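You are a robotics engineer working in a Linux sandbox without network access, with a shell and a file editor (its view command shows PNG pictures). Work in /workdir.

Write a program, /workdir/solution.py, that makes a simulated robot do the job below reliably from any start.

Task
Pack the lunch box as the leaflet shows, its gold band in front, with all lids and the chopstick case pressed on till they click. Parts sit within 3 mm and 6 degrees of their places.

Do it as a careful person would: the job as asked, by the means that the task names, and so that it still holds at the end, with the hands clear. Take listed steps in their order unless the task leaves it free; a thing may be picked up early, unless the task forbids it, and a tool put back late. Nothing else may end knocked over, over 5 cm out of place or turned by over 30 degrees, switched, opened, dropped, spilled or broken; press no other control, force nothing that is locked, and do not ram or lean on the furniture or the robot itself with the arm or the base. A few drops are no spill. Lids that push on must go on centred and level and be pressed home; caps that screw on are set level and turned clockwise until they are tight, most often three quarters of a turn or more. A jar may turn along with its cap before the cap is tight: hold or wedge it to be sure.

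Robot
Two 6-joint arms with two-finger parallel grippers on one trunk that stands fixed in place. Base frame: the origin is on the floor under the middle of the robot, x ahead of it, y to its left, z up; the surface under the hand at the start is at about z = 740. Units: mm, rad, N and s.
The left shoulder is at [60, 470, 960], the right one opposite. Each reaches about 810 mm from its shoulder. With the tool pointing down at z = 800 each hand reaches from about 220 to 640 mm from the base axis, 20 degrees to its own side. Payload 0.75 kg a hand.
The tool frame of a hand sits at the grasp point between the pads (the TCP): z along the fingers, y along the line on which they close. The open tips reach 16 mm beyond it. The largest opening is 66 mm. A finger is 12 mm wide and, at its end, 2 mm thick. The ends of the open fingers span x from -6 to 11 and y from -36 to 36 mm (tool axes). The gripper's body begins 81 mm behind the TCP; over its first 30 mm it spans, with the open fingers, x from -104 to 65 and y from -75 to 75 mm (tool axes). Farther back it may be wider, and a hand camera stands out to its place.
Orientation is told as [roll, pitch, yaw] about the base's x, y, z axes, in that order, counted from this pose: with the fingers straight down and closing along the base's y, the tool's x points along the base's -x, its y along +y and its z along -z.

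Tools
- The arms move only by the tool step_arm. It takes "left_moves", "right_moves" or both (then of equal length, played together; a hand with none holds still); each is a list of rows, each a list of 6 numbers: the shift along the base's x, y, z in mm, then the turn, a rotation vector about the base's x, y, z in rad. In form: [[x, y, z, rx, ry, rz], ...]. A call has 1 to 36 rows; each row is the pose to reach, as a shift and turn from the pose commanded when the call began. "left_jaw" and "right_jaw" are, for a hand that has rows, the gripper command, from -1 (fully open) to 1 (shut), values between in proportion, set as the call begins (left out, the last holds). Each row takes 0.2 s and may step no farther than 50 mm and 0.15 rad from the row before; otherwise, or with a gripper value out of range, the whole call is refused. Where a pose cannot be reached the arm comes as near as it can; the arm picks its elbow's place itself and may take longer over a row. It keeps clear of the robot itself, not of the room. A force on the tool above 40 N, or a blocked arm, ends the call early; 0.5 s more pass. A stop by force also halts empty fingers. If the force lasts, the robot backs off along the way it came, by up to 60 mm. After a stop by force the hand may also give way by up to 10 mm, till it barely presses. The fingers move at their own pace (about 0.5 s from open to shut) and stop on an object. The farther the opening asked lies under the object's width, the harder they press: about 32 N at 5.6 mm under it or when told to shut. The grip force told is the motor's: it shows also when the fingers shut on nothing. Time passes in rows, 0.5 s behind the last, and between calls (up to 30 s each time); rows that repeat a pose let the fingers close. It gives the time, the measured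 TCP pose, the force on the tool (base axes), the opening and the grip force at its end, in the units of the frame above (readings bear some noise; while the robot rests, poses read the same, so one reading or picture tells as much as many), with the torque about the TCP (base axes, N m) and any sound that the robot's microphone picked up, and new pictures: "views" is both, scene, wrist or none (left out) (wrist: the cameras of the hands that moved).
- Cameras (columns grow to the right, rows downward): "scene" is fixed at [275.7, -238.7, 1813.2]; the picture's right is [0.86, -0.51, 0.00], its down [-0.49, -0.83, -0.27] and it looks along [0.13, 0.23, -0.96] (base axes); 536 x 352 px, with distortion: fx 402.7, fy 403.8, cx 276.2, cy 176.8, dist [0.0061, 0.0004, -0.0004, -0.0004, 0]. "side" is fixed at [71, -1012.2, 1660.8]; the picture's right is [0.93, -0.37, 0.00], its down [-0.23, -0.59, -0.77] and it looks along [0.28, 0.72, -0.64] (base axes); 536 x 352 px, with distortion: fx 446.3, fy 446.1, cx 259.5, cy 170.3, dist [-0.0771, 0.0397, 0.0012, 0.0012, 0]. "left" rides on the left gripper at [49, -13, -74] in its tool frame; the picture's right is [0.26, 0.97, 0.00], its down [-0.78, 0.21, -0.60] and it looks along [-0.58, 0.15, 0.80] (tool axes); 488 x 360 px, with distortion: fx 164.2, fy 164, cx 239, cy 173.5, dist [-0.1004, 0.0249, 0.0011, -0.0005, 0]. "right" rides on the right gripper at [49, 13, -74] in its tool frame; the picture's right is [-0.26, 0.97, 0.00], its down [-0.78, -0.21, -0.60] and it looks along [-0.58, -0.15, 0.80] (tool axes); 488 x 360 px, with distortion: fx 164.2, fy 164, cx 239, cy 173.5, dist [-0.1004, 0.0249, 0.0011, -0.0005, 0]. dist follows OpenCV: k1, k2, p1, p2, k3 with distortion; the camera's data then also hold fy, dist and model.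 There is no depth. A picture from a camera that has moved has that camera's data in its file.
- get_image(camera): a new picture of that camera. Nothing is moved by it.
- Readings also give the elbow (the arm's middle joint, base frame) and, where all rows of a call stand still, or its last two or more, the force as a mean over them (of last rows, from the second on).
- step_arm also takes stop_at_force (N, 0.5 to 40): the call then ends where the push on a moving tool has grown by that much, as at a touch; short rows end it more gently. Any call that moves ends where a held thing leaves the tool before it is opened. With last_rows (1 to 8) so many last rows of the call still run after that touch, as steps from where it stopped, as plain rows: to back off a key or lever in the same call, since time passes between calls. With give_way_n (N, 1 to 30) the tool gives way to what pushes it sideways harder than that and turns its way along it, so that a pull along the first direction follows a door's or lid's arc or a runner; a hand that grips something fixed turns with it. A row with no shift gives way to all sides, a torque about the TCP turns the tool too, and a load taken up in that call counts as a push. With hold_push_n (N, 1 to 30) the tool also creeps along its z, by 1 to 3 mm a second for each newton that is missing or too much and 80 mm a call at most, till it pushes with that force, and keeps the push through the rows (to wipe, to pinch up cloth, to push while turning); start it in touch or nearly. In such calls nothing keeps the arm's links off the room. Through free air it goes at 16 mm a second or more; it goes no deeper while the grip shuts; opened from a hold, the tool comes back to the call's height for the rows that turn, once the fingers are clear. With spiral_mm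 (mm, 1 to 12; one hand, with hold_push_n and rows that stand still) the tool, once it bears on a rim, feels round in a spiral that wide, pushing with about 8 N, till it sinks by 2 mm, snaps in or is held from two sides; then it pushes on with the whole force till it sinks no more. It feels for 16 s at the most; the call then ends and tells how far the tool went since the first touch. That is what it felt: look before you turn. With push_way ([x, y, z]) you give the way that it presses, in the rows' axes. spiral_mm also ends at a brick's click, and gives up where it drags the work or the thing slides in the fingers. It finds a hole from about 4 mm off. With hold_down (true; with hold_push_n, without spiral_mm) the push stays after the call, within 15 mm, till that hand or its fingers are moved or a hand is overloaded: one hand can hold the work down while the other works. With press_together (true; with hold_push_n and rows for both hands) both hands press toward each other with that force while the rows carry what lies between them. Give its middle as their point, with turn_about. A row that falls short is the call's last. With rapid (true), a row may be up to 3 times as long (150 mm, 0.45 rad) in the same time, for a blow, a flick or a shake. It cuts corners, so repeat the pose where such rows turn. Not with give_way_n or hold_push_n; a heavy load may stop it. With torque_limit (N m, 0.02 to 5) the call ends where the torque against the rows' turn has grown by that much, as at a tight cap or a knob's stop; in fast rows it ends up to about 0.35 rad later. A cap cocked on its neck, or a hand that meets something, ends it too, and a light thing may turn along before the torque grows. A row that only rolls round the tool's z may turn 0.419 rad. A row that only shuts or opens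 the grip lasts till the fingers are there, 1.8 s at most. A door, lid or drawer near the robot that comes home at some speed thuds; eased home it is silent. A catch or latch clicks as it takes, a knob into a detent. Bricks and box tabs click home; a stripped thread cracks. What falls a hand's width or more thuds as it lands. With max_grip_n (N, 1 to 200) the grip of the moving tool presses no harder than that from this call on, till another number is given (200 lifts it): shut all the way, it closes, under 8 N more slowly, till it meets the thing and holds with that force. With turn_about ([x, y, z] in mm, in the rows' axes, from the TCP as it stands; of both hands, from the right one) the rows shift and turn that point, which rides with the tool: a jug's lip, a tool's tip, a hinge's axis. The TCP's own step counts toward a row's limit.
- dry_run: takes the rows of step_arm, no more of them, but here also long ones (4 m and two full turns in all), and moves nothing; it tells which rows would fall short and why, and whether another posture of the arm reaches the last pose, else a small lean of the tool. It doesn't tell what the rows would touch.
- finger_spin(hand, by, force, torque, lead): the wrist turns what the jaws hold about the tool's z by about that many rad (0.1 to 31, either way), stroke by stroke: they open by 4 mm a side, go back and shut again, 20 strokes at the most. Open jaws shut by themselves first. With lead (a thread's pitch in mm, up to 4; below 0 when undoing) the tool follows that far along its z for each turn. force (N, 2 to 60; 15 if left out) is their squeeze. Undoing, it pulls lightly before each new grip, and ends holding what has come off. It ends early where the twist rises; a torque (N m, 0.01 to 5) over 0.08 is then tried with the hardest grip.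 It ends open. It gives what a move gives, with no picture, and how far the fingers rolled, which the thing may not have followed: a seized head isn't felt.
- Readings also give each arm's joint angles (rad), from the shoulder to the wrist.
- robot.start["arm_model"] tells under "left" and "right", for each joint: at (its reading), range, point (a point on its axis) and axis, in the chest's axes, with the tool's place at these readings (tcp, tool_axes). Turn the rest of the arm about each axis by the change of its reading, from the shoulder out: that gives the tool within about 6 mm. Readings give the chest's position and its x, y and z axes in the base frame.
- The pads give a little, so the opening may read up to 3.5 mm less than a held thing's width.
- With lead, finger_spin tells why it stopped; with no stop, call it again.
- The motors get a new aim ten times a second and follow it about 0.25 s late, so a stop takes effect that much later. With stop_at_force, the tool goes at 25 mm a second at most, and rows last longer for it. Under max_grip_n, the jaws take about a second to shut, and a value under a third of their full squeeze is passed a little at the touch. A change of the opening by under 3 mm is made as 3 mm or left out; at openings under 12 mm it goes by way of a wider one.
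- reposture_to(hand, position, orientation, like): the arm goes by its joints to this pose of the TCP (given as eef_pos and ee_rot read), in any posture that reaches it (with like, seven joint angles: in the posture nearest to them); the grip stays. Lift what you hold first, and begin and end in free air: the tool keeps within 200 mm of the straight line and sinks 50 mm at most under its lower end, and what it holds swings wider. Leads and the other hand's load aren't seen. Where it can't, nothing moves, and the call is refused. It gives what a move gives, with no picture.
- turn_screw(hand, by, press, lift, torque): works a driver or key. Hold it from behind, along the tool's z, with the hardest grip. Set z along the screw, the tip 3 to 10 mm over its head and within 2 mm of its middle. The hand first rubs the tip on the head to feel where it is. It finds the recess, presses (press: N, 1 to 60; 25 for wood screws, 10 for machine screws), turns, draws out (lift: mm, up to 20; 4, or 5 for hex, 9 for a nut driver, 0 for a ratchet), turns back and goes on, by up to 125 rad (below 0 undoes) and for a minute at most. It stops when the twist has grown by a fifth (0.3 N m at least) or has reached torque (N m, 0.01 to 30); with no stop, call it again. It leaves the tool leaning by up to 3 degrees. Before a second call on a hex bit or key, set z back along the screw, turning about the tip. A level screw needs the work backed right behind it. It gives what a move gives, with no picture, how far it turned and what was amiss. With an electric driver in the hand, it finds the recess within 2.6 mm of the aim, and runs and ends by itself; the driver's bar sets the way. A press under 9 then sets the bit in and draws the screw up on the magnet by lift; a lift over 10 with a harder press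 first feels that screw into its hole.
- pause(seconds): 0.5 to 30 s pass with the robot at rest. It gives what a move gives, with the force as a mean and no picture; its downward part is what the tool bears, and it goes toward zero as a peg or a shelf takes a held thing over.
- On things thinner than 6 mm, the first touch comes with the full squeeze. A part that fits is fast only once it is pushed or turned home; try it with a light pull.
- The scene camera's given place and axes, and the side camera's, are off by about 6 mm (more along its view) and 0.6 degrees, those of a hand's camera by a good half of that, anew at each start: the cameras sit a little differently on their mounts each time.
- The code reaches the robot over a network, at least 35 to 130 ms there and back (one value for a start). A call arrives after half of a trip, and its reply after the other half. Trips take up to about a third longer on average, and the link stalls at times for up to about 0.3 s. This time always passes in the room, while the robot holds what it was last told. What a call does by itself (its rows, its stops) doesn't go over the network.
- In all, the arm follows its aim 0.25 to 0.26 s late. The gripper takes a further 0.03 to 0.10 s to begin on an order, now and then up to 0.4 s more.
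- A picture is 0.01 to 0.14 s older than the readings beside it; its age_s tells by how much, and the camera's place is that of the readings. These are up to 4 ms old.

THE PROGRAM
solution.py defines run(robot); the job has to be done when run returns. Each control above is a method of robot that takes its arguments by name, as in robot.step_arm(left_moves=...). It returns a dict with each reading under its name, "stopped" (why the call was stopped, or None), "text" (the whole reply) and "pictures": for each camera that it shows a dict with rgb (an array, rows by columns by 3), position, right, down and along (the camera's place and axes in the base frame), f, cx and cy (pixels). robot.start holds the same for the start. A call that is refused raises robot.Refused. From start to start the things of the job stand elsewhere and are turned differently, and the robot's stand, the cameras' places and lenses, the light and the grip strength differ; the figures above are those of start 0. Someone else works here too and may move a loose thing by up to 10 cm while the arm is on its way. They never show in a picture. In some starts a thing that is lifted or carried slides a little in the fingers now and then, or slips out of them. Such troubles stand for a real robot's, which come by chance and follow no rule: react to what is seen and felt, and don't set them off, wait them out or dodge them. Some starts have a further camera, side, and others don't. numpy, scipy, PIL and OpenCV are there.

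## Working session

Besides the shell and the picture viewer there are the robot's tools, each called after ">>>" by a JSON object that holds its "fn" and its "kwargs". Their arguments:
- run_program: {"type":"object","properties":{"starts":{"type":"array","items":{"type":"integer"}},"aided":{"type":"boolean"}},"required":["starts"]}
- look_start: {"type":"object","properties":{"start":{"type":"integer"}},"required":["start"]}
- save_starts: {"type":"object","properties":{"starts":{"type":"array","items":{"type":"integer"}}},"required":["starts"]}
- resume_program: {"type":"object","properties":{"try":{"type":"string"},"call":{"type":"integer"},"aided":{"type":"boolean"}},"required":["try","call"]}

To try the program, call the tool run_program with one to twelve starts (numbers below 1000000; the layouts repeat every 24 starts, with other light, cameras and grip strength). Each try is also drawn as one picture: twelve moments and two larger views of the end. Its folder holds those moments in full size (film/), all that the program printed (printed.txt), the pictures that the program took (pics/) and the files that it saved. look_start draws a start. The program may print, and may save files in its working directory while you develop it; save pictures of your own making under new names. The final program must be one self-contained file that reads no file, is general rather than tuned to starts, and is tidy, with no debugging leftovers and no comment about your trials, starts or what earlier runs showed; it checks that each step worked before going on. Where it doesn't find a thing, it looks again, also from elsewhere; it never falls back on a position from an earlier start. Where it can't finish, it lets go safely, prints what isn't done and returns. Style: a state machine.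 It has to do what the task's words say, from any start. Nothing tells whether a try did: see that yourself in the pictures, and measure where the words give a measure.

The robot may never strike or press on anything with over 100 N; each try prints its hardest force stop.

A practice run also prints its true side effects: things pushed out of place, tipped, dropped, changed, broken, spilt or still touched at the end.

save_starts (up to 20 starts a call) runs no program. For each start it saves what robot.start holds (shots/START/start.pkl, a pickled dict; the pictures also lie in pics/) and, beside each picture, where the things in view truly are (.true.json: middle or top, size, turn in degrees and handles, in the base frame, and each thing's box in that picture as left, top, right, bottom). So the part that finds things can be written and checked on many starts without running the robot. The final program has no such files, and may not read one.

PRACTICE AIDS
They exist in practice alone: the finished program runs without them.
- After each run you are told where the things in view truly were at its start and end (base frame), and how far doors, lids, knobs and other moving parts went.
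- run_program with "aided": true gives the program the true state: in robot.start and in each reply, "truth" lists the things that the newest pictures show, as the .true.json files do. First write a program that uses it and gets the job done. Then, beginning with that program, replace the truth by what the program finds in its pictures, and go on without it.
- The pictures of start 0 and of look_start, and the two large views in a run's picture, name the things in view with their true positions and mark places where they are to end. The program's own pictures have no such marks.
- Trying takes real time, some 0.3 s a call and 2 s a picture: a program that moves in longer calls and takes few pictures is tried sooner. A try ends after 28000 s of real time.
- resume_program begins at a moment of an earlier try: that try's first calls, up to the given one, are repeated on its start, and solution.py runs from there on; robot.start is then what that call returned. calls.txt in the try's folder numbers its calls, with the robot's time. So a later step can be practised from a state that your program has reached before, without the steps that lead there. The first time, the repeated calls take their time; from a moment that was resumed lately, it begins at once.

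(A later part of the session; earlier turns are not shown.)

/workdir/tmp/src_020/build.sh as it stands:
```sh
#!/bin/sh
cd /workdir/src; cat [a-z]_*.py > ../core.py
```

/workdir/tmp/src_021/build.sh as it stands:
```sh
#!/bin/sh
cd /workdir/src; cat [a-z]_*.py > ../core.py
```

```bash
cd /workdir; cat src/f_scene.py src/g_plan.py
```

```text
# ---------------------------------------------------------------- what stands where

TRAY, HOLDER = (215.0, 165.0, 11.0), (226.0, 85.0, 14.0)
RIBS, CLIP = (13.0, 13.0, 44.0), (70.0, 28.0, 35.0)
LID_TOP = 11.0


def beyond(points, pose, size, is_round=False):
    """How far points lie outside the footprint of a block or cylinder."""
    local = abs((points - pose[0]) @ pose[1])[..., :2]
    return np.linalg.norm(local, axis=-1) - size[0] / 2 if is_round else (local - np.array(size[:2]) / 2).max(-1)


def footprint(pose, size):
    return apply(pose, polyline(*rectangle(size), spacing=8.0, trim=0.0)[:, 0])


def rectangle(size, height=0.0):
    """The edges of a level rectangle, and their ways out."""
    corners = np.array([[1, 1, 0], [-1, 1, 0], [-1, -1, 0], [1, -1, 0]]) * [size[0] / 2, size[1] / 2, 0] + height * UP
    return list(zip(corners, np.roll(corners, -1, 0))), [[0, 1, 0], [-1, 0, 0], [0, -1, 0], [1, 0, 0]]


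def banded(box, views):
    """The box's pose, turned end for end if need be so that the gold band is on its -y wall."""
    points = np.array([[x, -BOX[1] / 2, z] for x in range(-40, 41, 10) for z in range(14, 45, 5)], float)

    def gold(pose):
        facing = [view for view in views if apply(inverse(pose), view.camera[0])[1] < -BOX[1] / 2 - 60]
        values = [sample(yellowness(view), view.project(apply(pose, points))).mean() for view in facing
                  if view.shows(view.project(apply(pose, points))).mean() > 0.7]
        return np.median(values) if values else 0.03
    return max(box, compose(box, flat_pose(0, 0, 0, np.pi)), key=gold)


def table_edge(views):
    """The x of the table's front edge before the robot."""
    points = grid_points((150.0, -300.0), (420.0, 200.0), 3.0, TABLE)
    values, shown = mosaic(views, lambda view: ramp(view.colours()[2], 0.4, 0.75), points)
    profile = np.array([np.percentile(row[seen], 65) if seen.sum() > 10 else 0.0 for row, seen in zip(values, shown)])
    return points[(profile[4:] - profile[:-4]).argmax() + 2, 0, 0]


class Scene:
    """The box, the parts and the things that they lie on."""

    def __init__(self, box, views):
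        self.box = banded(box, views)
        self.edge = table_edge(views)
        self.parts = leaflet()
        self.lid = self.of(BOX_LID)[0]
        self.tray = self.holder = None

    def of(self, *kinds):
        return [part for part in self.parts if part.kind in kinds]

    def place_of(self, part):
        """Where a part is to go: on its base as that stands, or with its base once they are joined."""
        if part.base is None:
            return compose(self.box, part.place)
        return compose(self.place_of(part.base) if part.clicked and part.kind is CUP_LID else part.base.pose, part.place)

    def put(self, part, pose):
        """Note a part's new pose; what it is clicked onto comes along."""
        part.pose = pose
        if part.clicked and part.kind is CUP_LID:
            part.base.pose = compose(pose, inverse(part.place))

    def is_in_box(self, part):
        return part.kind not in (BOX_LID, CASE) and beyond(part.pose[0], self.box, BOX) < 0

    def twins(self, part, pose):
        """The parts of the same small kind that stand near this pose, and could blur a part's outline there."""
        return [other for other in self.of(part.kind) if other is not part and other.pose is not None
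                and distance(other.pose, pose) < 120]

    def move_box(self, box):
        for part in self.parts:
            if part.pose is not None and part.pose[0][2] > TABLE + 2 and beyond(part.pose[0], self.box, BOX) < 0:
                part.pose = compose(box, compose(inverse(self.box), part.pose))
        self.box = box

    def ground(self, part, point):
        """The height at which a part rests here."""
        kind, lid = part.kind, self.lid.pose
        if kind.snaps and (part.base is None or part.base.packed):
            seat = compose(part.base.pose if part.base else self.box, part.place)[0]
            if length((point - seat)[:2]) < 14:
                return seat[2] + kind.proud * (not part.clicked)
        if kind is not BOX_LID and lid is not None and beyond(point, lid, BOX_LID.size) < 0:
            return lid[0][2] + LID_TOP
        if beyond(point, self.box, BOX) < 0:
            return TABLE + (WALL if kind.round or kind.slots else BOX[2])
        if self.tray is None:
            return TABLE + 4.0 * (kind.slots or kind.edible)
        return TABLE + 4.0 * (beyond(point, self.tray, TRAY) < 0 or beyond(point, self.holder, HOLDER) < 0)

    def candidates(self, part, views, low=WORK_LOW, high=WORK_HIGH):
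        """Where the views show a part of this one's kind that is none of the others, the clearest first."""
        kind = part.kind
        others = [other for other in self.parts if other is not part and other.pose is not None
                  and other.kind is not BOX_LID and other is not part.base
                  and not (other.packed and kind in (BOX_LID, CASE))]
        known = [(other.pose[0], kind.patch[0] / 2 + 2) for other in others if other.kind is kind]
        height = kind.patch[2] + (TABLE + 4 if part.pose is None else self.ground(part, part.pose[0]))
        for contrast, pose in search(views, kind.colour, kind.patch[:2], height, low, high, kind.round, known):
            pose = np.r_[pose[0][:2], self.ground(part, pose[0])], pose[1]
            if contrast < 0.35 or any(beyond(pose[0], o.pose, o.kind.size, o.kind.round) < 8 for o in others):
                continue
            nearest = sorted((view for view in views if view.shows(view.project(apply(pose, kind.corners))).mean() > 0.4),
                             key=lambda view: length((view.camera[0] - pose[0]) * [1, 1, 0.5]))[:3]
            if nearest:
                fit = fit_part(kind, nearest, pose, (8.0, 0.3, 1e-3, 0.1), (10, 6, 4, 2.5), self.twins(part, pose))
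                say('cand', kind.name, round(contrast, 2), fit.pose[0], round(fit.support, 2), fit.count) #dbg
                if fit.support > 0.55:
                    yield upright(kind, fit.pose, pose[0][2])

    def find_all(self, views):
        """Find the parts not yet found; tells whether all now are."""
        for part in self.parts:
            if part.pose is None:
                part.pose = next(self.candidates(part, views), None)
        if any(part.pose is None for part in self.parts):
            return False
        self.place_supports()
        return True

    def place_supports(self):
        """The tray and the holder, from what stands in them.  The foods lie square to their tray."""
        long, short = (part.pose for part in self.of(LONG_DIVIDER, SHORT_DIVIDER))
        self.holder = flat_pose(*(long[0] + short[0])[:2] / 2, TABLE, yaw_of(long))
        foods = self.of(CROQUETTE, CHICKEN, RICE)
        centres = np.array([part.pose[0] for part in foods])
        along = centres[4:].mean(0) - centres[:2].mean(0)
        self.tray = flat_pose(*centres.mean(0)[:2], TABLE, np.arctan2(along[1], along[0]))
        for part in foods:
            part.pose = part.pose[0], self.tray[1]

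    def solids(self, without=(), walls=True):
        """(pose, size, round) of all that a hand could run into."""
        solids = [(self.tray, TRAY, False), (self.holder, HOLDER, False)]
        for axis, side in itertools.product((0, 1), (1, -1)) if walls else ():
            size, middle = BOX.copy(), np.zeros(3)
            size[axis], middle[axis] = WALL, side * (BOX[axis] - WALL) / 2
            solids.append((compose(self.box, flat_pose(*middle)), size, False))
            solids.append((compose(self.box, flat_pose(*middle * (1 - 4 / BOX))), RIBS, False))
        for part in self.parts:
            if part is self.lid and part not in without:
                solids += [(part.pose, BOX_LID.size[:2] + (LID_TOP,), False), (part.pose, CLIP, False)]
            elif part not in without:
                solids.append((part.pose, part.kind.size, part.kind.round))
        return solids

    def top(self, without=()):
        return max(pose[0][2] + size[2] for pose, size, _ in self.solids(without))


def clearance(points, solids):
    """The least distance from these points to the table and to the solids that stand on it."""
    least = points[:, 2].min() - TABLE
    for pose, size, is_round in solids:
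        low = points[points[:, 2] < pose[0][2] + size[2] + least]
        if len(low):
            least = min(least, np.maximum(beyond(low, pose, size, is_round), low[:, 2] - pose[0][2] - size[2]).min())
    return least
# ---------------------------------------------------------------- planning

PAD = np.array([2.5, 0.0, 12.0])                    # where the pads meet a part, tool axes
LEANS = np.radians([0, 5, -5, 10, -10, 15, -15, 20, -20, 25, 30, 35])
ASKEW = 12.0                                        # the effort of holding a food otherwise than square
HOVER = 75.0                                        # the most that a hand rises straight above a grip


def finger_points():
    rows = [(2.5 + x * (5.5 + 0.33 * d), y * min(2 + 0.4 * d, 27), 16 - d)
            for d in np.r_[0:48:3, 48:90:10] for x in np.linspace(-1, 1, 3 + d // 7) for y in (0, 0.5, 1)]
    return np.array(rows)


FINGER = finger_points()
PALM = np.array([(x, y, -81.0) for x in np.linspace(-104, 65, 12) for y in np.linspace(-75, 75, 11)]
                + [(x, y, -62.0) for x in (35, 50, 65) for y in (-30, -15, 0, 15, 30)])


def hand_points(width):
    """Points on the fingers and on the gripper's body, tool axes."""
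    finger = FINGER + [0, width / 2, 0]
    return np.vstack([finger, finger * [1, -1, 1], PALM])


def pinching(point, yaw, lean):
    """The tool's pose with the pads at this point."""
    tool = hand_turn(yaw, lean)
    return np.array(point, float) - tool @ PAD, tool


def grips(kind):
    """(effort, the tool's pose in the part's frame) for each way to hold a part, the easiest first."""
    offsets = {LONG_DIVIDER: (20, 35, 50, 65, 80, 95), SHORT_DIVIDER: (20, 30, 40, 50, 60)}.get(kind, (0,))
    yaws = (0.0,) if kind in (CUP, CUP_LID) else (0.0, np.pi)
    found = [((lean / 0.2) ** 2 + (offset / 40) ** 2, pinching((side * offset, 0, kind.pinch[1]), yaw, lean))
             for offset in offsets for side in ((1, -1) if offset else (1,)) for yaw in yaws for lean in LEANS]
    if kind.edible:
        found += [(ASKEW + (lean / 0.2) ** 2, pinching((0, 0, kind.pinch[1]), yaw, lean))
                  for yaw in np.radians(np.arange(15, 360, 15)) for lean in (0.0, 0.25)]
    return sorted(found, key=lambda option: option[0])


def alike(kind, pose, tilted):
    """(effort, pose) for the poses in which a part may be taken to lie; tilted ones right themselves in the grip."""
    if kind in (CUP, CUP_LID):
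        return [(0.0, (pose[0], rot_z(yaw))) for yaw in np.radians(np.arange(0, 360, 15))]
    if not tilted:
        return [(0.0, compose(pose, flat_pose(0, 0, 0, yaw))) for yaw in ((0,) if kind.round else (0, np.pi))]
    pivot = kind.pinch[1] * UP
    return [((tilt / 0.05) ** 2, compose(pose, (pivot - turn([tilt, 0, 0]) @ pivot, turn([tilt, 0, 0]))))
            for tilt in np.radians([0, 4, -4, 8, -8, 12, -12, 16, -16, 20, -20])]


def strain(arm, pose):
    """How hard a pose is on the arm, coming from above."""
    margin = min(arm.margin(pose), arm.margin(raised(pose, HOVER)))
    return np.inf if margin < 1 else 20 / (margin + 4) + 0.2 * arm.joints(pose)[5] ** 2


def easiest(arm, grip, poses, solids, width, room):
    """The least effort, and its part pose, with which the hand has this grip on one of the poses.

    The fingers are to have some clearance at this opening, and should have room mm more.
    """
    best, points = (np.inf, None), apply(grip, hand_points(width))
    for effort, pose in sorted(((e + strain(arm, compose(p, grip)), p) for e, p in poses), key=lambda option: option[0]):
        if effort >= best[0]:
            break
        gap = clearance(apply(pose, points), solids)
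        effort += 4 * max(0.0, 1 - gap / room) ** 2
        if gap > -1.5 and effort < best[0]:
            best = effort, pose
    return best


@dataclass
class Transfer:
    """How one hand takes a part and where it puts it; grip is the tool's pose in the part's frame."""
    effort: float = np.inf
    arm: Arm = None
    grip: tuple = None
    start: tuple = None
    goal: tuple = None
    final: bool = False         # whether the goal is the part's place, and not a stop on the way
    base: Part = None           # the part on which the goal lies, if any


def plan_transfer(arms, kind, start, goal, solids):
    best = Transfer()
    starts, goals = alike(kind, start, True), alike(kind, goal, False)
    for (effort, grip), arm in itertools.product(grips(kind), arms):
        if effort >= best.effort:
            break
        putting, end = easiest(arm, grip, goals, solids, kind.pinch[0], 4.0)
        if effort + putting < best.effort:
            taking, begin = easiest(arm, grip, starts, solids, kind.pinch[0], 8.0)
            if effort + putting + taking < best.effort:
                best = Transfer(effort + putting + taking, arm, grip, begin, end)
    return best


def parking(scene, part):
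    """Free places to stand a small part for a while: on the box's lid or the tray, and in the box once that is divided."""
    spots = []
    if part.kind in (CUP, CUP_LID) and not scene.lid.packed:
        spots += [compose(scene.lid.pose, flat_pose(x, y, LID_TOP)) for x in (-86, -29, 29, 86) for y in (-56, 56)]
    if part.kind.edible:
        spots += [compose(scene.tray, flat_pose(x, y, 4.0)) for x in (-68, 0, 68) for y in (-40, 40)]
    if part.kind.round and scene.of(SHORT_DIVIDER)[0].packed:
        spots += [compose(scene.box, other.place) for other in scene.of(RICE, CUP) if other is not part]
    others = [other for other in scene.parts if other not in (part, scene.lid)]
    return [spot for spot in spots if distance(spot, part.pose) > 12
            and all(beyond(spot[0], other.pose, other.kind.size, other.kind.round) > 26 for other in others)]


def plan_route(scene, arms, part, goals):
    """The first transfer on the easiest way to one of the goals: straight there, or by way of a parking place.

    Gives the transfer, and whether it ends at a goal.
    """
    solids = scene.solids(without=[part, part.base] if part.clicked else [part])

    def onward(start):
        return min((plan_transfer(arms, part.kind, start, goal, solids) for goal in goals), key=lambda t: t.effort)
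    direct = onward(part.pose)
    best = direct.effort, direct, True
    for spot in parking(scene, part) if direct.effort > 16 else ():
        first = plan_transfer(arms, part.kind, part.pose, spot, solids)
        if first.effort + 8 < best[0]:
            best = min(best, (first.effort + 8 + onward(spot).effort, first, False), key=lambda option: option[0])
    return best[1:]


def box_room(scene, box):
    """How far the box in this pose keeps from the things that stay where they are."""
    edge = footprint(box, BOX)
    fixed = [(scene.tray, TRAY), (scene.holder, HOLDER)] + [(part.pose, part.kind.size) for part in scene.of(BOX_LID, CASE)]
    return min(min(beyond(edge, pose, size).min(), beyond(footprint(pose, size), box, BOX).min()) for pose, size in fixed)


def plan_station(scene, arms):
    """Where the box, band in front, is easiest to pack: near the table's edge, and as near the tray as it can be."""
    options, home = [], scene.box
    for turned in np.radians([0, -6, -12, -18, -24]):
        x = max(scene.edge + BOX[1] / 2 - 6, 298.0) + 25 * abs(turned)
        boxes = (flat_pose(x, y, TABLE, turned - np.pi / 2) for y in np.arange(30.0, -260.0, -3.0))
        box = next((box for box in boxes if box_room(scene, box) > 14
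                    and arms[1].margin(compose(box, pinching((0, 0, 70), 0, 0))) > 20), None)
        if box is not None:
            scene.move_box(box)
            walls = scene.solids(without=scene.parts)
            efforts = [plan_transfer(arms, part.kind, part.pose, compose(box, part.place), walls).effort
                       for part in scene.parts[:8]]
            say('station', box[0], np.degrees(turned), np.round(efforts, 1)) #dbg
            options.append((sum(efforts[:2]) + 0.3 * np.minimum(efforts[2:], 20).sum() + (turned / 0.15) ** 2, box))
            scene.move_box(home)
    if not options:
        raise Failed("there is no room for the box within reach of both hands")
    return min(options, key=lambda option: option[0])[1]


def between(a, b):
    """Poses from a to b, about 10 mm apart at the box's corners."""
    step = difference(b, a)
    count = int((length(step[:3]) + 140 * length(step[3:])) / 10) + 1
    return [nudged(a, step * (i + 1) / count) for i in range(count)]


def plan_slide(scene, station):
    """The poses through which the box slides to its station, straight or by way of a turning place."""
    def worth(path):
        back = footprint(scene.box, BOX)[:, 0].max() + 4
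        room = min(min(box_room(scene, box), 14 + back - footprint(box, BOX)[:, 0].max()) for box in path[1::2] + path[-1:])
        return min(room, 12.0) - 0.05 * len(path)
    paths = [between(scene.box, station)]
    if worth(paths[0]) < 8:
        for dx, dy, share in itertools.product((0, 40, 80), (20, -15, -50), (0.0, 0.5)):
            middle = flat_pose(*station[0] + [dx, dy, 0], yaw_of(scene.box) + share * wrap(yaw_of(station) - yaw_of(scene.box)))
            paths.append(between(scene.box, middle) + between(middle, station))
            paths.append(between(scene.box, middle) + between(middle, (middle[0], station[1]))
                         + between((middle[0], station[1]), station))
    return max(paths, key=worth)


def plan_drag(scene, arms, path):
    """The hand and its grip on a wall that take the box farthest along a path, and how many poses far."""
    best = (np.inf, None, None, 0)
    solids = scene.solids(walls=False)
    for side, offset, flip, lean, arm in itertools.product(range(4), (-55, -28, 28, 55), (0, np.pi), (0, 0.25, 0.5), arms):
        wall = flat_pose(0, 0, 0, side * np.pi / 2)
        grip = compose(wall, pinching((offset, (BOX[1 - side % 2] - WALL) / 2, BOX[2] - 14), flip, lean))
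        tools = [compose(box, grip) for box in [scene.box] + path]
        if strain(arm, tools[0]) < np.inf:
            rolls = np.array([arm.joints(tool)[5] for tool in tools])
            count = len(list(itertools.takewhile(lambda tool: strain(arm, tool) < np.inf, tools[1:])))
            count = min([count] + list(np.flatnonzero(abs(np.diff(rolls)) > 1)))
            effort = 100 * (1 - count / len(path)) + (lean / 0.3) ** 2 + strain(arm, tools[0]) + strain(arm, tools[count])
            effort += np.mean([abs(np.cross(a[0] - b[0], b[1] @ grip[0])[2]) / 150 for a, b in zip(path[1:], path)] or [0])
            if count and effort < best[0] and all(clearance(apply(tool, hand_points(16)), solids) > 3 for tool in tools[:count + 1:3]):
                best = effort, arm, grip, count
    return best[1:]
```

```bash
cd /workdir; sh src/build.sh; cat harness.py; cat tmp/sim.py; cat tmp/ed.py; cat tmp/rep.py
```

```text
import pickle, traceback, numpy as np, builtins
np.set_printoptions(suppress=True,precision=1,linewidth=170)
class Proxy:
    def __init__(s,robot):
        s._r=robot; s.start=robot.start; s.Refused=robot.Refused; s.log=[('start',None,robot.start)]; s.f=open('dbg.txt','w'); s.extra={}; s.t=0; s.base=0
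    def __getattr__(s,n):
        f=getattr(s._r,n)
        def g(**k):
            r=f(**k); s.log.append((n,k,r)); s.t=r.get('time_s',s.t)
            if r.get('stopped'): s.say('STOPPED',r['stopped'])
            for key in r:
                if key not in s.start and not key.endswith('mean force') and 'allow a turn' not in key and key not in('stopped','text','pictures','taken','truth') and 'stopped in' not in key: s.say('KEY',key,r[key])
            for l in r.get('text','').split('\n'):
                if 'click' in l or 'thud' in l or 'slip' in l: s.say('TEXT',l)
            return r
        return g
    def say(s,*a): print(f'[{len(s.log)-1+s.base} {s.t:.0f}s]',*a,file=s.f,flush=True)
class Pk(pickle.Pickler):
    def persistent_id(s,o):
        import core
        if isinstance(o,Proxy): return ('robot',)
        if isinstance(o,core.Kind): return ('kind',o.name)
        if isinstance(o,dict) and 'text' in o and 'pictures' in o: return ('reply',{k:v for k,v in o.items() if k not in('pictures','truth')})
def dumps(o):
    import io; f=io.BytesIO(); Pk(f).dump(o); return f.getvalue()
def loads(b,robot=None):
    import io,core
    class U(pickle.Unpickler):
        def persistent_load(s,p):
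            if p[0]=='robot': return robot
            if p[0]=='reply': return p[1]
            return next(k for k in vars(core).values() if isinstance(k,core.Kind) and k.name==p[1])
    return U(io.BytesIO(b)).load()
def job_at(run,call,robot=None):
    S=pickle.load(open(f'/workdir/runs/{run}/extra.pkl','rb'))['states']; name,b=[(n,b) for c,n,b in S if c<=call][-1]
    job=loads(b,robot); job.resume=getattr(job,name); return job
def resumed(run,call,fn=None):
    def go(robot):
        import core
        job=job_at(run,call,robot); robot.base=call
        for a in job.arms: a.read(robot.start)
        try: (fn or core.Job.run)(job)
        except core.Failed as e: print('Not done',e)
    return wrap(go)
def wrap(fn):
    def run(robot):
        p=Proxy(robot); builtins.say=p.say; builtins.extra=p.extra
        builtins.remember=lambda job,state: p.extra.setdefault('states',[]).append((len(p.log)-1+p.base,state.__name__,(job.__dict__.pop('resume',0),dumps(job))[1]))
        try: fn(p)
        except Exception: traceback.print_exc(file=p.f); print(traceback.format_exc()[-900:])
        p.extra['base']=p.base; p.extra.pop('scene',None); pickle.dump(p.log,open('log.pkl','wb')); pickle.dump(p.extra,open('extra.pkl','wb')); p.f.close()
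    return run
def truths(robot,name,reply=None):
    return [t for t in (reply or robot.start)['truth'] if t['name']==name]
"plan all layouts from the truth"
from rep import *
from tab import truth
import time,builtins,sys
builtins.say=(lambda *a: print('   ',*a)) if '-v' in sys.argv else (lambda *a:0)
N={'long divider':'long divider','short divider':'short divider','croquette':'small croquette','chicken bite':'chicken bite','rice roll':'rice roll slice','kimchi cup':'kimchi cup','cup lid':'cup lid','box lid':'lunch box lid','chopstick case':'chopstick case'}
def scene_of(s):
    T=truth(s); P=lambda t:C.flat_pose(*t['centre'][:2],t['foot_top_z'][0],np.radians(t['yaw']))
    S=C.Scene.__new__(C.Scene); S.box=P([t for t in T if t['name']=='lunch box'][0]); S.parts=C.leaflet(); S.lid=S.of(C.BOX_LID)[0]
    for k in {p.kind for p in S.parts}:
        ts=[t for t in T if t['name']==N[k.name]]
        if len(ts)<len(S.of(k)): return None
        for p,t in zip(S.of(k),ts): p.pose=P(t)
    S.place_supports(); S.edge=min(min(p.pose[0][0] for p in S.of(C.CUP,C.CUP_LID))-28,C.footprint(S.tray,C.TRAY)[:,0].min()-10); return S
def desc(t):
    if t.arm is None: return 'NONE'
    tilt=np.degrees(np.arccos(min(1,t.start[1][2,2])))
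    return f"{t.arm.side[0]}{t.effort:.0f}/{np.degrees(np.arccos(-t.grip[1][2,2])):.0f}"+(f"s{abs(C.apply(t.grip,C.PAD)[0]):.0f}" if abs(C.apply(t.grip,C.PAD)[0])>1 else '')+(f"t{tilt:.0f}" if tilt>1 else '')
if __name__=='__main__':
  for s in [int(a) for a in sys.argv[1:] if a!='-v'] or range(24):
    S=scene_of(s)
    if S is None: print(s,'incomplete'); continue
    arms=list(arms_of(load(s)).values()); t0=time.time()
    st=C.plan_station(S,arms); path=C.plan_slide(S,st); o=[]
    print(s,'edge',int(S.edge),'station',st[0][:2],round(np.degrees(C.yaw_of(st))+90),'room',round(min(C.box_room(S,b) for b in path)),end=' ')
    for p in S.of(C.CUP,C.CUP_LID):
        if min(C.beyond(p.pose[0],b,C.BOX) for b in path)<48:
            t,_=C.plan_route(S,arms,p,C.parking(S,p)); o.append(desc(t))
            if t.arm: p.pose=t.goal
    o.append('| drag')
    while path:
        a,g,n=C.plan_drag(S,arms,path)
        if not n: o.append('STUCK'); break
        o.append(f"{a.side[0]}{n}/{len(path)}{C.apply(g,C.PAD)[:2].round().astype(int)}"); S.move_box(path[n-1]); path=path[n:]
    S.move_box(st); o.append('|')
    for p in S.parts:
        for k in range(2):
            t,fin=C.plan_route(S,arms,p,[C.compose(S.box,p.place)]); o.append(desc(t)+('' if fin else '>'))
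            if t.arm: p.pose=t.goal
            if fin: break
        p.pose=C.compose(S.box,p.place); p.packed=True
    print(' '.join(o),f'{time.time()-t0:.0f}s',flush=True)
import os
os.chdir('/workdir/src')
def sub(f,*pairs):
    s=open(f).read()
    for a,b in pairs:
        assert s.count(a)==1,(f,a,s.count(a)); s=s.replace(a,b)
    open(f,'w').write(s)
def cut(f,a,b,new):
    s=open(f).read(); i=s.index(a); j=s.index(b,i) if b else len(s); open(f,'w').write(s[:i]+new+s[j:])
"replay helpers: Views from logs"
import sys; sys.path.insert(0,'/workdir')
import pickle, numpy as np, cv2
import core as C
from geo import save, grid, load
np.set_printoptions(suppress=True,precision=2,linewidth=170)
class Fake:
    def __init__(s,start): s.start=start
def arms_of(start): return {h:C.Arm(Fake(start),h) for h in ('left','right')}
def views_of(run):
    L=pickle.load(open(f'/workdir/runs/{run}/log.pkl','rb')); A=arms_of(L[0][2]); V=[]
    try:
        X=pickle.load(open(f'/workdir/runs/{run}/extra.pkl','rb'))
        for a,c in zip(A.values(),X['cal']):
            a.offset,a.mount=c[:2]
            if len(c)>2: a.base=c[2]
        A['left'].X=X
    except (FileNotFoundError,KeyError): pass
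    for i,e in enumerate(L):
        r=e[2]
        if 'left_eef_pos' in r:
            for a in A.values(): a.read(r)
        for c,p in (r.get('pictures') or {}).items():
            if c in A: v=C.View(p,A[c]); v.i=i; V.append(v)
    for a in A.values():
        W=[v for v in V if v.arm is a]
        a.tint=C.tint_of(W[:12])
    return L,A,V
def draw(v,pts=(),k=1,mask=True,gamma=.8):
    im=255*(v.rgb/255)**gamma
    if mask: im[v.hidden>0]=im[v.hidden>0]*.8+[0,0,50]
    im=cv2.resize(im.clip(0,255).astype(np.uint8),None,fx=k,fy=k,interpolation=cv2.INTER_CUBIC)
    for X,c in pts:
        for u in v.project(np.array(X).reshape(-1,3)): cv2.circle(im,tuple(int(round((x+.5)*k-.5)) for x in u),1 if k>1 else 0,c,-1)
    return im
import harness, builtins
builtins.say=lambda *a: None
_L={}
def log_of(run):
    if run not in _L: _L.clear(); _L[run]=pickle.load(open(f'/workdir/runs/{run}/log.pkl','rb')),pickle.load(open(f'/workdir/runs/{run}/extra.pkl','rb'))
    return _L[run]
def view_at(run,call,job=None):
    L,X=log_of(run); b=X.get('base',0); job=job or harness.job_at(run,call); (h,p),=L[call-b][2]['pictures'].items()
    a=job.arms[h=='right']; a.read(L[call-b-1][2]); return C.View(p,a)
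def truth_at(run,call):
    L,X=log_of(run); return L[call-X.get('base',0)][2]['truth']
```

>>> {"fn": "run_program", "kwargs": {"starts": [18,17], "aided": true}}

```text
start 18: the program ran to its end; ended at 1012 s after 610 calls; force stops 0; side effects: none; picture: runs/023_start18/film.png
truly, at the start (base frame, mm): lunch box middle [531.0, -136.0, 767.0], turned -93.0 degrees; long divider middle [667.0, 128.0, 767.0], turned -89.0 degrees; short divider middle [619.0, 127.0, 767.0], turned -89.0 degrees; small croquette middle [413.0, 194.0, 757.0], turned -88.0 degrees; small croquette middle [493.0, 196.0, 757.0], turned -88.0 degrees; chicken bite middle [416.0, 125.0, 760.0], turned -88.0 degrees; chicken bite middle [496.0, 127.0, 760.0], turned -88.0 degrees; rice roll slice middle [417.0, 58.0, 755.0], turned -88.0 degrees; rice roll slice middle [497.0, 60.0, 755.0], turned -88.0 degrees; kimchi cup middle [358.0, -94.0, 754.0], turned 179.0 degrees; kimchi cup middle [348.0, -404.0, 754.0], turned 154.0 degrees; cup lid middle [382.0, -191.0, 745.0], turned 109.0 degrees; cup lid middle [349.0, -292.0, 745.0], turned -91.0 degrees; lunch box lid middle [572.0, -400.0, 757.0], turned -82.0 degrees; chopstick case middle [410.0, -411.0, 749.0], turned -95.0 degrees; steel food tray middle [455.0, 127.0, 745.0], turned -88.0 degrees
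truly, at the end (base frame, mm): lunch box middle [388.0, -98.0, 773.0], turned -102.0 degrees; long divider middle [669.0, 128.0, 756.0], turned -101.0 degrees; short divider middle [619.0, 128.0, 767.0], turned -90.0 degrees; small croquette middle [413.0, 194.0, 757.0], turned -88.0 degrees; small croquette middle [493.0, 196.0, 757.0], turned -88.0 degrees; chicken bite middle [416.0, 125.0, 760.0], turned -88.0 degrees; chicken bite middle [496.0, 127.0, 760.0], turned -88.0 degrees; rice roll slice middle [418.0, 58.0, 755.0], turned -88.0 degrees; rice roll slice middle [498.0, 60.0, 755.0], turned -88.0 degrees; kimchi cup middle [514.0, -378.0, 765.0], turned 149.0 degrees; kimchi cup middle [348.0, -404.0, 754.0], turned 154.0 degrees; cup lid middle [529.0, -493.0, 756.0], turned 64.0 degrees; cup lid middle [349.0, -292.0, 745.0], turned -91.0 degrees; lunch box lid middle [572.0, -400.0, 757.0], turned -82.0 degrees; chopstick case middle [410.0, -411.0, 749.0], turned -95.0 degrees; pizza box lid flap middle [508.0, -580.0, 741.0], turned to 0.0 degrees (shut 90.0, open 0.0)
truly, parts that move: pizza box lid flap turns from 90 (shut) to 0 (open) degrees: 0 at the start, 0 to 0 on the way, 0 at the end
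Giving up: the long divider does not go in.
Not done: the long divider is not packed.
Not done: the short divider is not packed.
Not done: the croquette is not packed.
Not done: the croquette is not packed.
Not done: the chicken bite is not packed.
Not done: the chicken bite is not packed.
Not done: the rice roll is not packed.
Not done: the rice roll is not packed.
Not done: the kimchi cup is not packed.
Not done: the kimchi cup is not packed.
Not done: the cup lid is not packed.
Not done: the cup lid is not packed.
Not done: the box lid is not packed.
Not done: the chopstick case is not packed.

start 17: the program ran to its end; ended at 1791 s after 1091 calls; force stops 0; side effects: none; picture: runs/023_start17/film.png
truly, at the start (base frame, mm): lunch box middle [524.0, -34.0, 767.0], turned -25.0 degrees; long divider middle [642.0, 242.0, 767.0], turned -104.0 degrees; short divider middle [595.0, 253.0, 767.0], turned -104.0 degrees; small croquette middle [336.0, 312.0, 757.0], turned -81.0 degrees; small croquette middle [415.0, 324.0, 757.0], turned -81.0 degrees; chicken bite middle [347.0, 244.0, 760.0], turned -81.0 degrees; chicken bite middle [426.0, 256.0, 760.0], turned -81.0 degrees; rice roll slice middle [357.0, 178.0, 755.0], turned -81.0 degrees; rice roll slice middle [436.0, 190.0, 755.0], turned -81.0 degrees; kimchi cup middle [342.0, -12.0, 754.0], turned -157.0 degrees; kimchi cup middle [339.0, 65.0, 754.0], turned 178.0 degrees; cup lid middle [333.0, -89.0, 745.0], turned -75.0 degrees; cup lid middle [314.0, -212.0, 745.0], turned -57.0 degrees; lunch box lid middle [541.0, -333.0, 757.0], turned -104.0 degrees; chopstick case middle [380.0, -347.0, 749.0], turned -89.0 degrees; steel food tray middle [386.0, 251.0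, 745.0], turned -81.0 degrees
truly, at the end (base frame, mm): lunch box middle [330.0, 5.0, 767.0], turned -90.0 degrees; long divider middle [329.0, 6.0, 767.0], turned -90.0 degrees; short divider middle [330.0, 6.0, 767.0], turned 0.0 degrees; small croquette middle [372.0, 35.0, 757.0], turned -91.0 degrees; small croquette middle [372.0, 85.0, 757.0], turned -90.0 degrees; chicken bite middle [371.0, -78.0, 760.0], turned -91.0 degrees; chicken bite middle [372.0, -26.0, 760.0], turned -92.0 degrees; rice roll slice middle [288.0, 87.0, 755.0], turned -91.0 degrees; rice roll slice middle [289.0, 36.0, 755.0], turned -91.0 degrees; kimchi cup middle [288.0, -24.0, 758.0], turned -130.0 degrees; kimchi cup middle [288.0, -77.0, 758.0], turned -153.0 degrees; cup lid middle [288.0, -24.0, 771.0], turned -7.0 degrees; cup lid middle [288.0, -77.0, 771.0], turned 18.0 degrees; lunch box lid middle [330.0, 5.0, 804.0], turned -90.0 degrees; chopstick case middle [330.0, 5.0, 824.0], turned -90.0 degrees; steel food tray middle [386.0, 251.0, 745.0], turned -81.0 degrees
truly, parts that move: pizza box left lid wing turns from 90 (shut) to 0 (open) degrees: 0 at the start, 0 to 0 on the way, 0 at the end; pizza box lid flap turns from 90 (shut) to 0 (open) degrees: 0 at the start, 0 to 0 on the way, 0 at the end
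```

```bash
cd /workdir; grep -v "sink\|nudge" runs/023_start18/dbg.txt | cut -c1-200 | head -150
```

```text
[0 0s] STATE survey 
[89 160s] cand long divider 0.57 [671.4 131.1 744.4] 0.94 344
[89 160s] cand short divider 0.62 [623.1 130.4 744.2] 0.92 229
[89 160s] cand croquette 0.94 [498.7 198.4 744. ] 0.99 153
[89 160s] cand croquette 0.94 [418.2 196.8 743.9] 1.0 168
[89 160s] cand chicken bite 0.93 [500.7 129.9 744. ] 1.0 165
[89 160s] cand chicken bite 0.92 [421.6 127.9 744. ] 1.0 142
[89 160s] cand rice roll 0.65 [423.5  61.5 744. ] 0.98 125
[89 160s] cand rice roll 0.6 [503.   63.6 744.1] 0.99 150
[89 160s] cand kimchi cup 0.91 [364.1 -90.1 739.9] 0.93 113
[89 160s] cand kimchi cup 0.9 [ 353.7 -399.3  740.1] 0.62 90
[89 160s] cand cup lid 0.95 [ 387.4 -186.6  739.9] 1.0 98
[89 160s] cand cup lid 0.95 [ 354.  -288.1  740.3] 0.93 71
[89 160s] cand box lid 0.82 [ 577.5 -396.4  739.9] 0.85 180
[89 160s] cand chopstick case 0.92 [ 414.5 -405.4  739.7] 0.92 440
[89 160s] station [ 386.5 -111.   740. ] 0.0 [43.4  inf  inf 25.9  inf 25.5  7.7  5.3]
[89 160s] station [ 389.1 -114.   740. ] -6.000000000000001 [43.5 19.5  inf  inf  inf 25.5  8.1  5.4]
[89 160s] station [ 391.7 -117.   740. ] -12.000000000000002 [43.8 14.8  inf  inf  inf 25.5  9.2  5.6]
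[89 160s] station [ 394.4 -123.   740. ] -18.0 [45.1 14.   inf  inf  inf 25.7 10.7  6.1]
[89 160s] station [ 397. -132.  740.] -24.000000000000004 [ inf 13.8  inf  inf  inf 26.4 10.7  9.3]
[89 160s] STATE level_tray 
[101 205s] level left -1.08 [459.7 163.6 744. ]
[103 209s] STATE clear_way 
[103 209s] STATE approach kimchi cup
[103 209s] plan right 0.4 [ 0.  0. 21.] 0.0 False
[107 218s] part kimchi cup right [-0.2 -0.9 -0.1  0. ] 0.94 47
[107 218s] part cup lid right [-0.2 -1.1 -0.1 -0. ] 1.0 33
[110 221s] part kimchi cup right [-0.1 -0.4 -0.2  0. ] 0.96 47
[110 221s] STATE take kimchi cup
[113 224s] part kimchi cup right [ 0.  -0.1 -0.1  0. ] 1.0 48
[121 239s] gripped 39.5 5.2 [ 0.4 -0.6 -0.8 -0.3 -0.4 -0.1]
[123 243s] STATE carry kimchi cup
[126 249s] held [ 0.4 -0.3  0.7  0.   0.   0. ] ([0.58, 0.19], 19) 39.5
[126 249s] part box lid right [ 1.3  0.9 -0.2 -0.6] 0.97 61
[130 255s] held [ 0.5 -0.3 -0.   0.   0.  -0. ] ([0.66, 0.11], 21) 39.5
[130 255s] part box lid right [ 0.2 -0.3  0.  -0.2] 0.53 8
[135 266s] over [-0.7  1.3 -0.5 -0.   0.4  0.1]
[135 266s] STATE set_down kimchi cup
[136 269s] STATE ease_in kimchi cup
[136 269s] down [-0.5  1.4  2.2 -0.1  0.3  0. ] 4.3
[140 275s] STATE inspect kimchi cup
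[142 276s] part kimchi cup right [0.9 1.1 0.4 0. ] 1.0 49
[142 276s] STATE next_step kimchi cup
[142 276s] STATE clear_way kimchi cup
[142 276s] STATE approach cup lid
[142 276s] plan right 2.1 [0. 0. 7.] 0.0 False
[145 283s] part cup lid right [ 0.5  0.  -0.2 -0. ] 1.0 47
[148 286s] part cup lid right [ 0.  -0.3 -0.2  0. ] 1.0 40
[148 286s] STATE take cup lid
[151 289s] part cup lid right [ 0.2 -0.1 -0.3 -0. ] 1.0 39
[155 298s] gripped 46.5 5.5 [-0.7 -0.5  0.5 -0.3  0.1 -0. ]
[157 301s] STATE carry cup lid
[160 307s] held [-0.1  0.2 -0.8 -0.   0.   0. ] ([1.0], 25) 46.5
[160 307s] part box lid right [ 0.7  1.   0.3 -0.8] 0.98 65
[164 314s] held [-0.   0.  -0.1 -0.   0.   0. ] ([1.0], 25) 46.5
[164 314s] part box lid right [ 0.8 -0.7 -0.  -0. ] 0.94 17
[167 320s] over [-0.  -0.6  0.7  0.2  0.2  0. ]
[167 320s] STATE set_down cup lid
[168 322s] STATE ease_in cup lid
[168 322s] down [ 0.5  0.   1.8  0.3 -0.1  0. ] 4.0
[172 329s] STATE inspect cup lid
[174 330s] part cup lid right [-0.3  0.7 -0.1 -0. ] 1.0 39
[174 330s] STATE next_step cup lid
[174 330s] STATE clear_way cup lid
[174 330s] STATE fetch_box 
[178 339s] box right [ 1.6 -1.  -0.  -0. ] 0.94 33
[182 347s] wall 3.5
[191 363s] box right [-2.1 -0.1 -0.6 -1.1] 0.94 95
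[191 363s] station error [-2.1 -0.1 -0.6]
[191 363s] STATE level_box 
[194 367s] box right [ 0.9 -0.9 -0.5 -0.4] 0.9 63
[201 378s] level right -0.34 [ 348.3 -164.2  744. ]
[207 392s] box left [-0.   0.8  0.1  0.5] 0.95 72
[214 403s] level left 0.11 [373.5 -57.7 744. ]
[216 406s] STATE next_step 
[216 406s] STATE approach long divider
[216 406s] plan left 43.8 [80.  0. 35.] 25.0 True
[219 412s] part long divider left [ 0.8 -0.1 -0.3 -0. ] 0.96 162
[222 421s] part long divider left [-0.4 -0.3  0.   0.5] 0.75 97
[222 421s] STATE take long divider
[225 424s] part long divider left [-0.5 -0.5  0.1 -0. ] 0.72 83
[231 434s] gripped 2.4 31.2 [-0.6 -0.3 -5.3  0.3 -0.5 -0.8]
[233 437s] STATE carry long divider
[236 443s] held [ 2.  -0.7 -0.4 -0.4  0.7  1.5] ([0.91], 20) 2.4
[236 443s] box left [-0.4  0.1 -0.  -0.3] 0.96 26
[240 449s] held [-0.3 -0.1 -0.1 -0.2  0.3 -0. ] ([1.0], 22) 2.4
[240 449s] box left [ 0.6 -0.   0.  -0.1] 0.95 19
[244 457s] over [ 0.1  0.2  0.2 -0.2 -0.2 -0.1]
[244 457s] STATE slot_in long divider
[261 481s] down [ 0.5  1.7 13.6 -0.7  0.5  0. ] 15.1
[261 481s] STATE try_again long divider
[262 483s] STATE carry long divider
[265 486s] held [ 1.4  0.9 -0.2 -2.4  0.2 -1.4] ([0.96], 22) 2.4
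[265 486s] box left [ 0. -0.  0. -3.] 1.0 27
[269 492s] held [-0.8 -0.3  0.   1.3 -0.1  0.6] ([0.96], 22) 2.4
[269 492s] box left [ 1.3 -0.4  0.1 -0.9] 0.95 19
[271 496s] over [ 0.6 -0.   0.5  0.2 -0.2  0.2]
[271 496s] STATE slot_in long divider
[291 525s] down [ 2.4  0.  12.5 -1.   0.7  1.3] 16.8
[291 525s] STATE try_again long divider
[292 528s] STATE carry long divider
[295 531s] held [-3.3 -0.6  0.4  5.8 -0.6  1.7] ([0.86], 18) 2.4
[295 531s] box left [-0.7  0.2 -0.   1.3] 0.96 27
[299 537s] held [0. 0. 0. 0. 0. 0.] ([0.19, 0.29], 7) 2.4
[299 537s] box left [ 1.2 -0.3  0.1 -1.4] 1.0 19
[304 548s] over [ 0.4 -0.1  1.1 -0.4  0.1 -0.1]
[304 548s] STATE slot_in long divider
[322 572s] down [ 1.2 -0.6 13.6 -1.2  0.2  0.7] 14.9
[322 572s] STATE try_again long divider
[323 575s] STATE carry long divider
[326 578s] held [-0.3 -0.5 -0.1  0.7  0.3  0.6] ([0.86], 18) 2.4
[326 578s] box left [-1.4  0.4 -0.   1. ] 1.0 28
[330 584s] held [ 0.  -0.5 -0.1 -0.   0.3  0.5] ([0.81], 17) 2.4
[330 584s] box left [ 1.3 -0.3  0.1 -1.1] 0.95 20
[333 590s] over [ 0.7 -0.2  1.1 -0.1  0.6  0.3]
[333 590s] STATE slot_in long divider
[353 619s] down [ 1.5 -0.2 12.9 -1.3  0.   0.2] 15.4
[353 619s] STATE try_again long divider
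[354 622s] STATE carry long divider
[357 625s] held [-0.5 -0.1 -0.1  0.6  0.1  0.1] ([0.86], 18) 2.4
[357 625s] box left [-1.6  0.4 -0.   1.1] 0.97 28
[361 630s] held [-0.2  0.5 -0.1 -0.2  0.1 -0.5] ([0.81], 17) 2.4
[361 630s] box left [ 1.4 -0.4  0.2 -1.3] 1.0 20
[363 634s] over [ 0.1 -0.1 -0.5 -0.4 -0.2 -0.1]
[363 634s] STATE slot_in long divider
[382 661s] down [ 1.5 -0.2 12.4 -1.2 -0.   0.5] 15.1
[382 661s] STATE try_again long divider
[383 664s] STATE carry long divider
[386 667s] held [-0.2 -0.1 -0.1  0.1  0.2  0.1] ([0.9], 19) 2.4
[386 667s] box left [-1.   0.3 -0.   1.4] 1.0 29
[390 673s] held [-0.1 -0.5 -0.2 -0.2  0.3  0.5] ([0.9], 19) 2.4
[390 673s] box left [ 1.2 -0.3  0.1 -1.1] 0.95 20
[393 679s] over [ 0.2  0.4  0.2 -0.  -0.1 -0.1]
[393 679s] STATE slot_in long divider
[411 703s] down [ 1.8 -0.8 11.6 -1.3  0.2  0.4] 16.0
[411 703s] STATE try_again long divider
[412 706s] STATE carry long divider
[415 710s] held [-0.3  0.3 -0.1  0.5  0.1 -0.2] ([0.9], 19) 2.4
[415 710s] box left [-1.6  0.4 -0.   1.2] 0.97 29
[419 715s] held [-0.7  0.5  0.1  0.3 -0.2 -0.6] ([0.76], 16) 2.4
[419 715s] box left [ 1.8 -0.5  0.2 -1.3] 1.0 20
[422 721s] over [ 0.5  0.3 -0.9 -0.   0.   0.1]
[422 721s] STATE slot_in long divider
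[439 745s] down [ 0.6 -0.2 11.8 -1.2 -0.1  0.1] 13.9
[439 745s] STATE try_again long divider
[440 748s] STATE carry long divider
[443 751s] held [ 0.5 -0.1 -0.2 -0.8  0.3  0. ] ([0.91], 20) 2.4
[443 751s] box left [-1.2  0.3 -0.   1.2] 1.0 28
[447 756s] held [-0.2 -0.1 -0.1 -0.2  0.1  0. ] ([0.86], 18) 2.4
[447 756s] box left [ 1.2 -0.3  0.1 -1.2] 1.0 20
```

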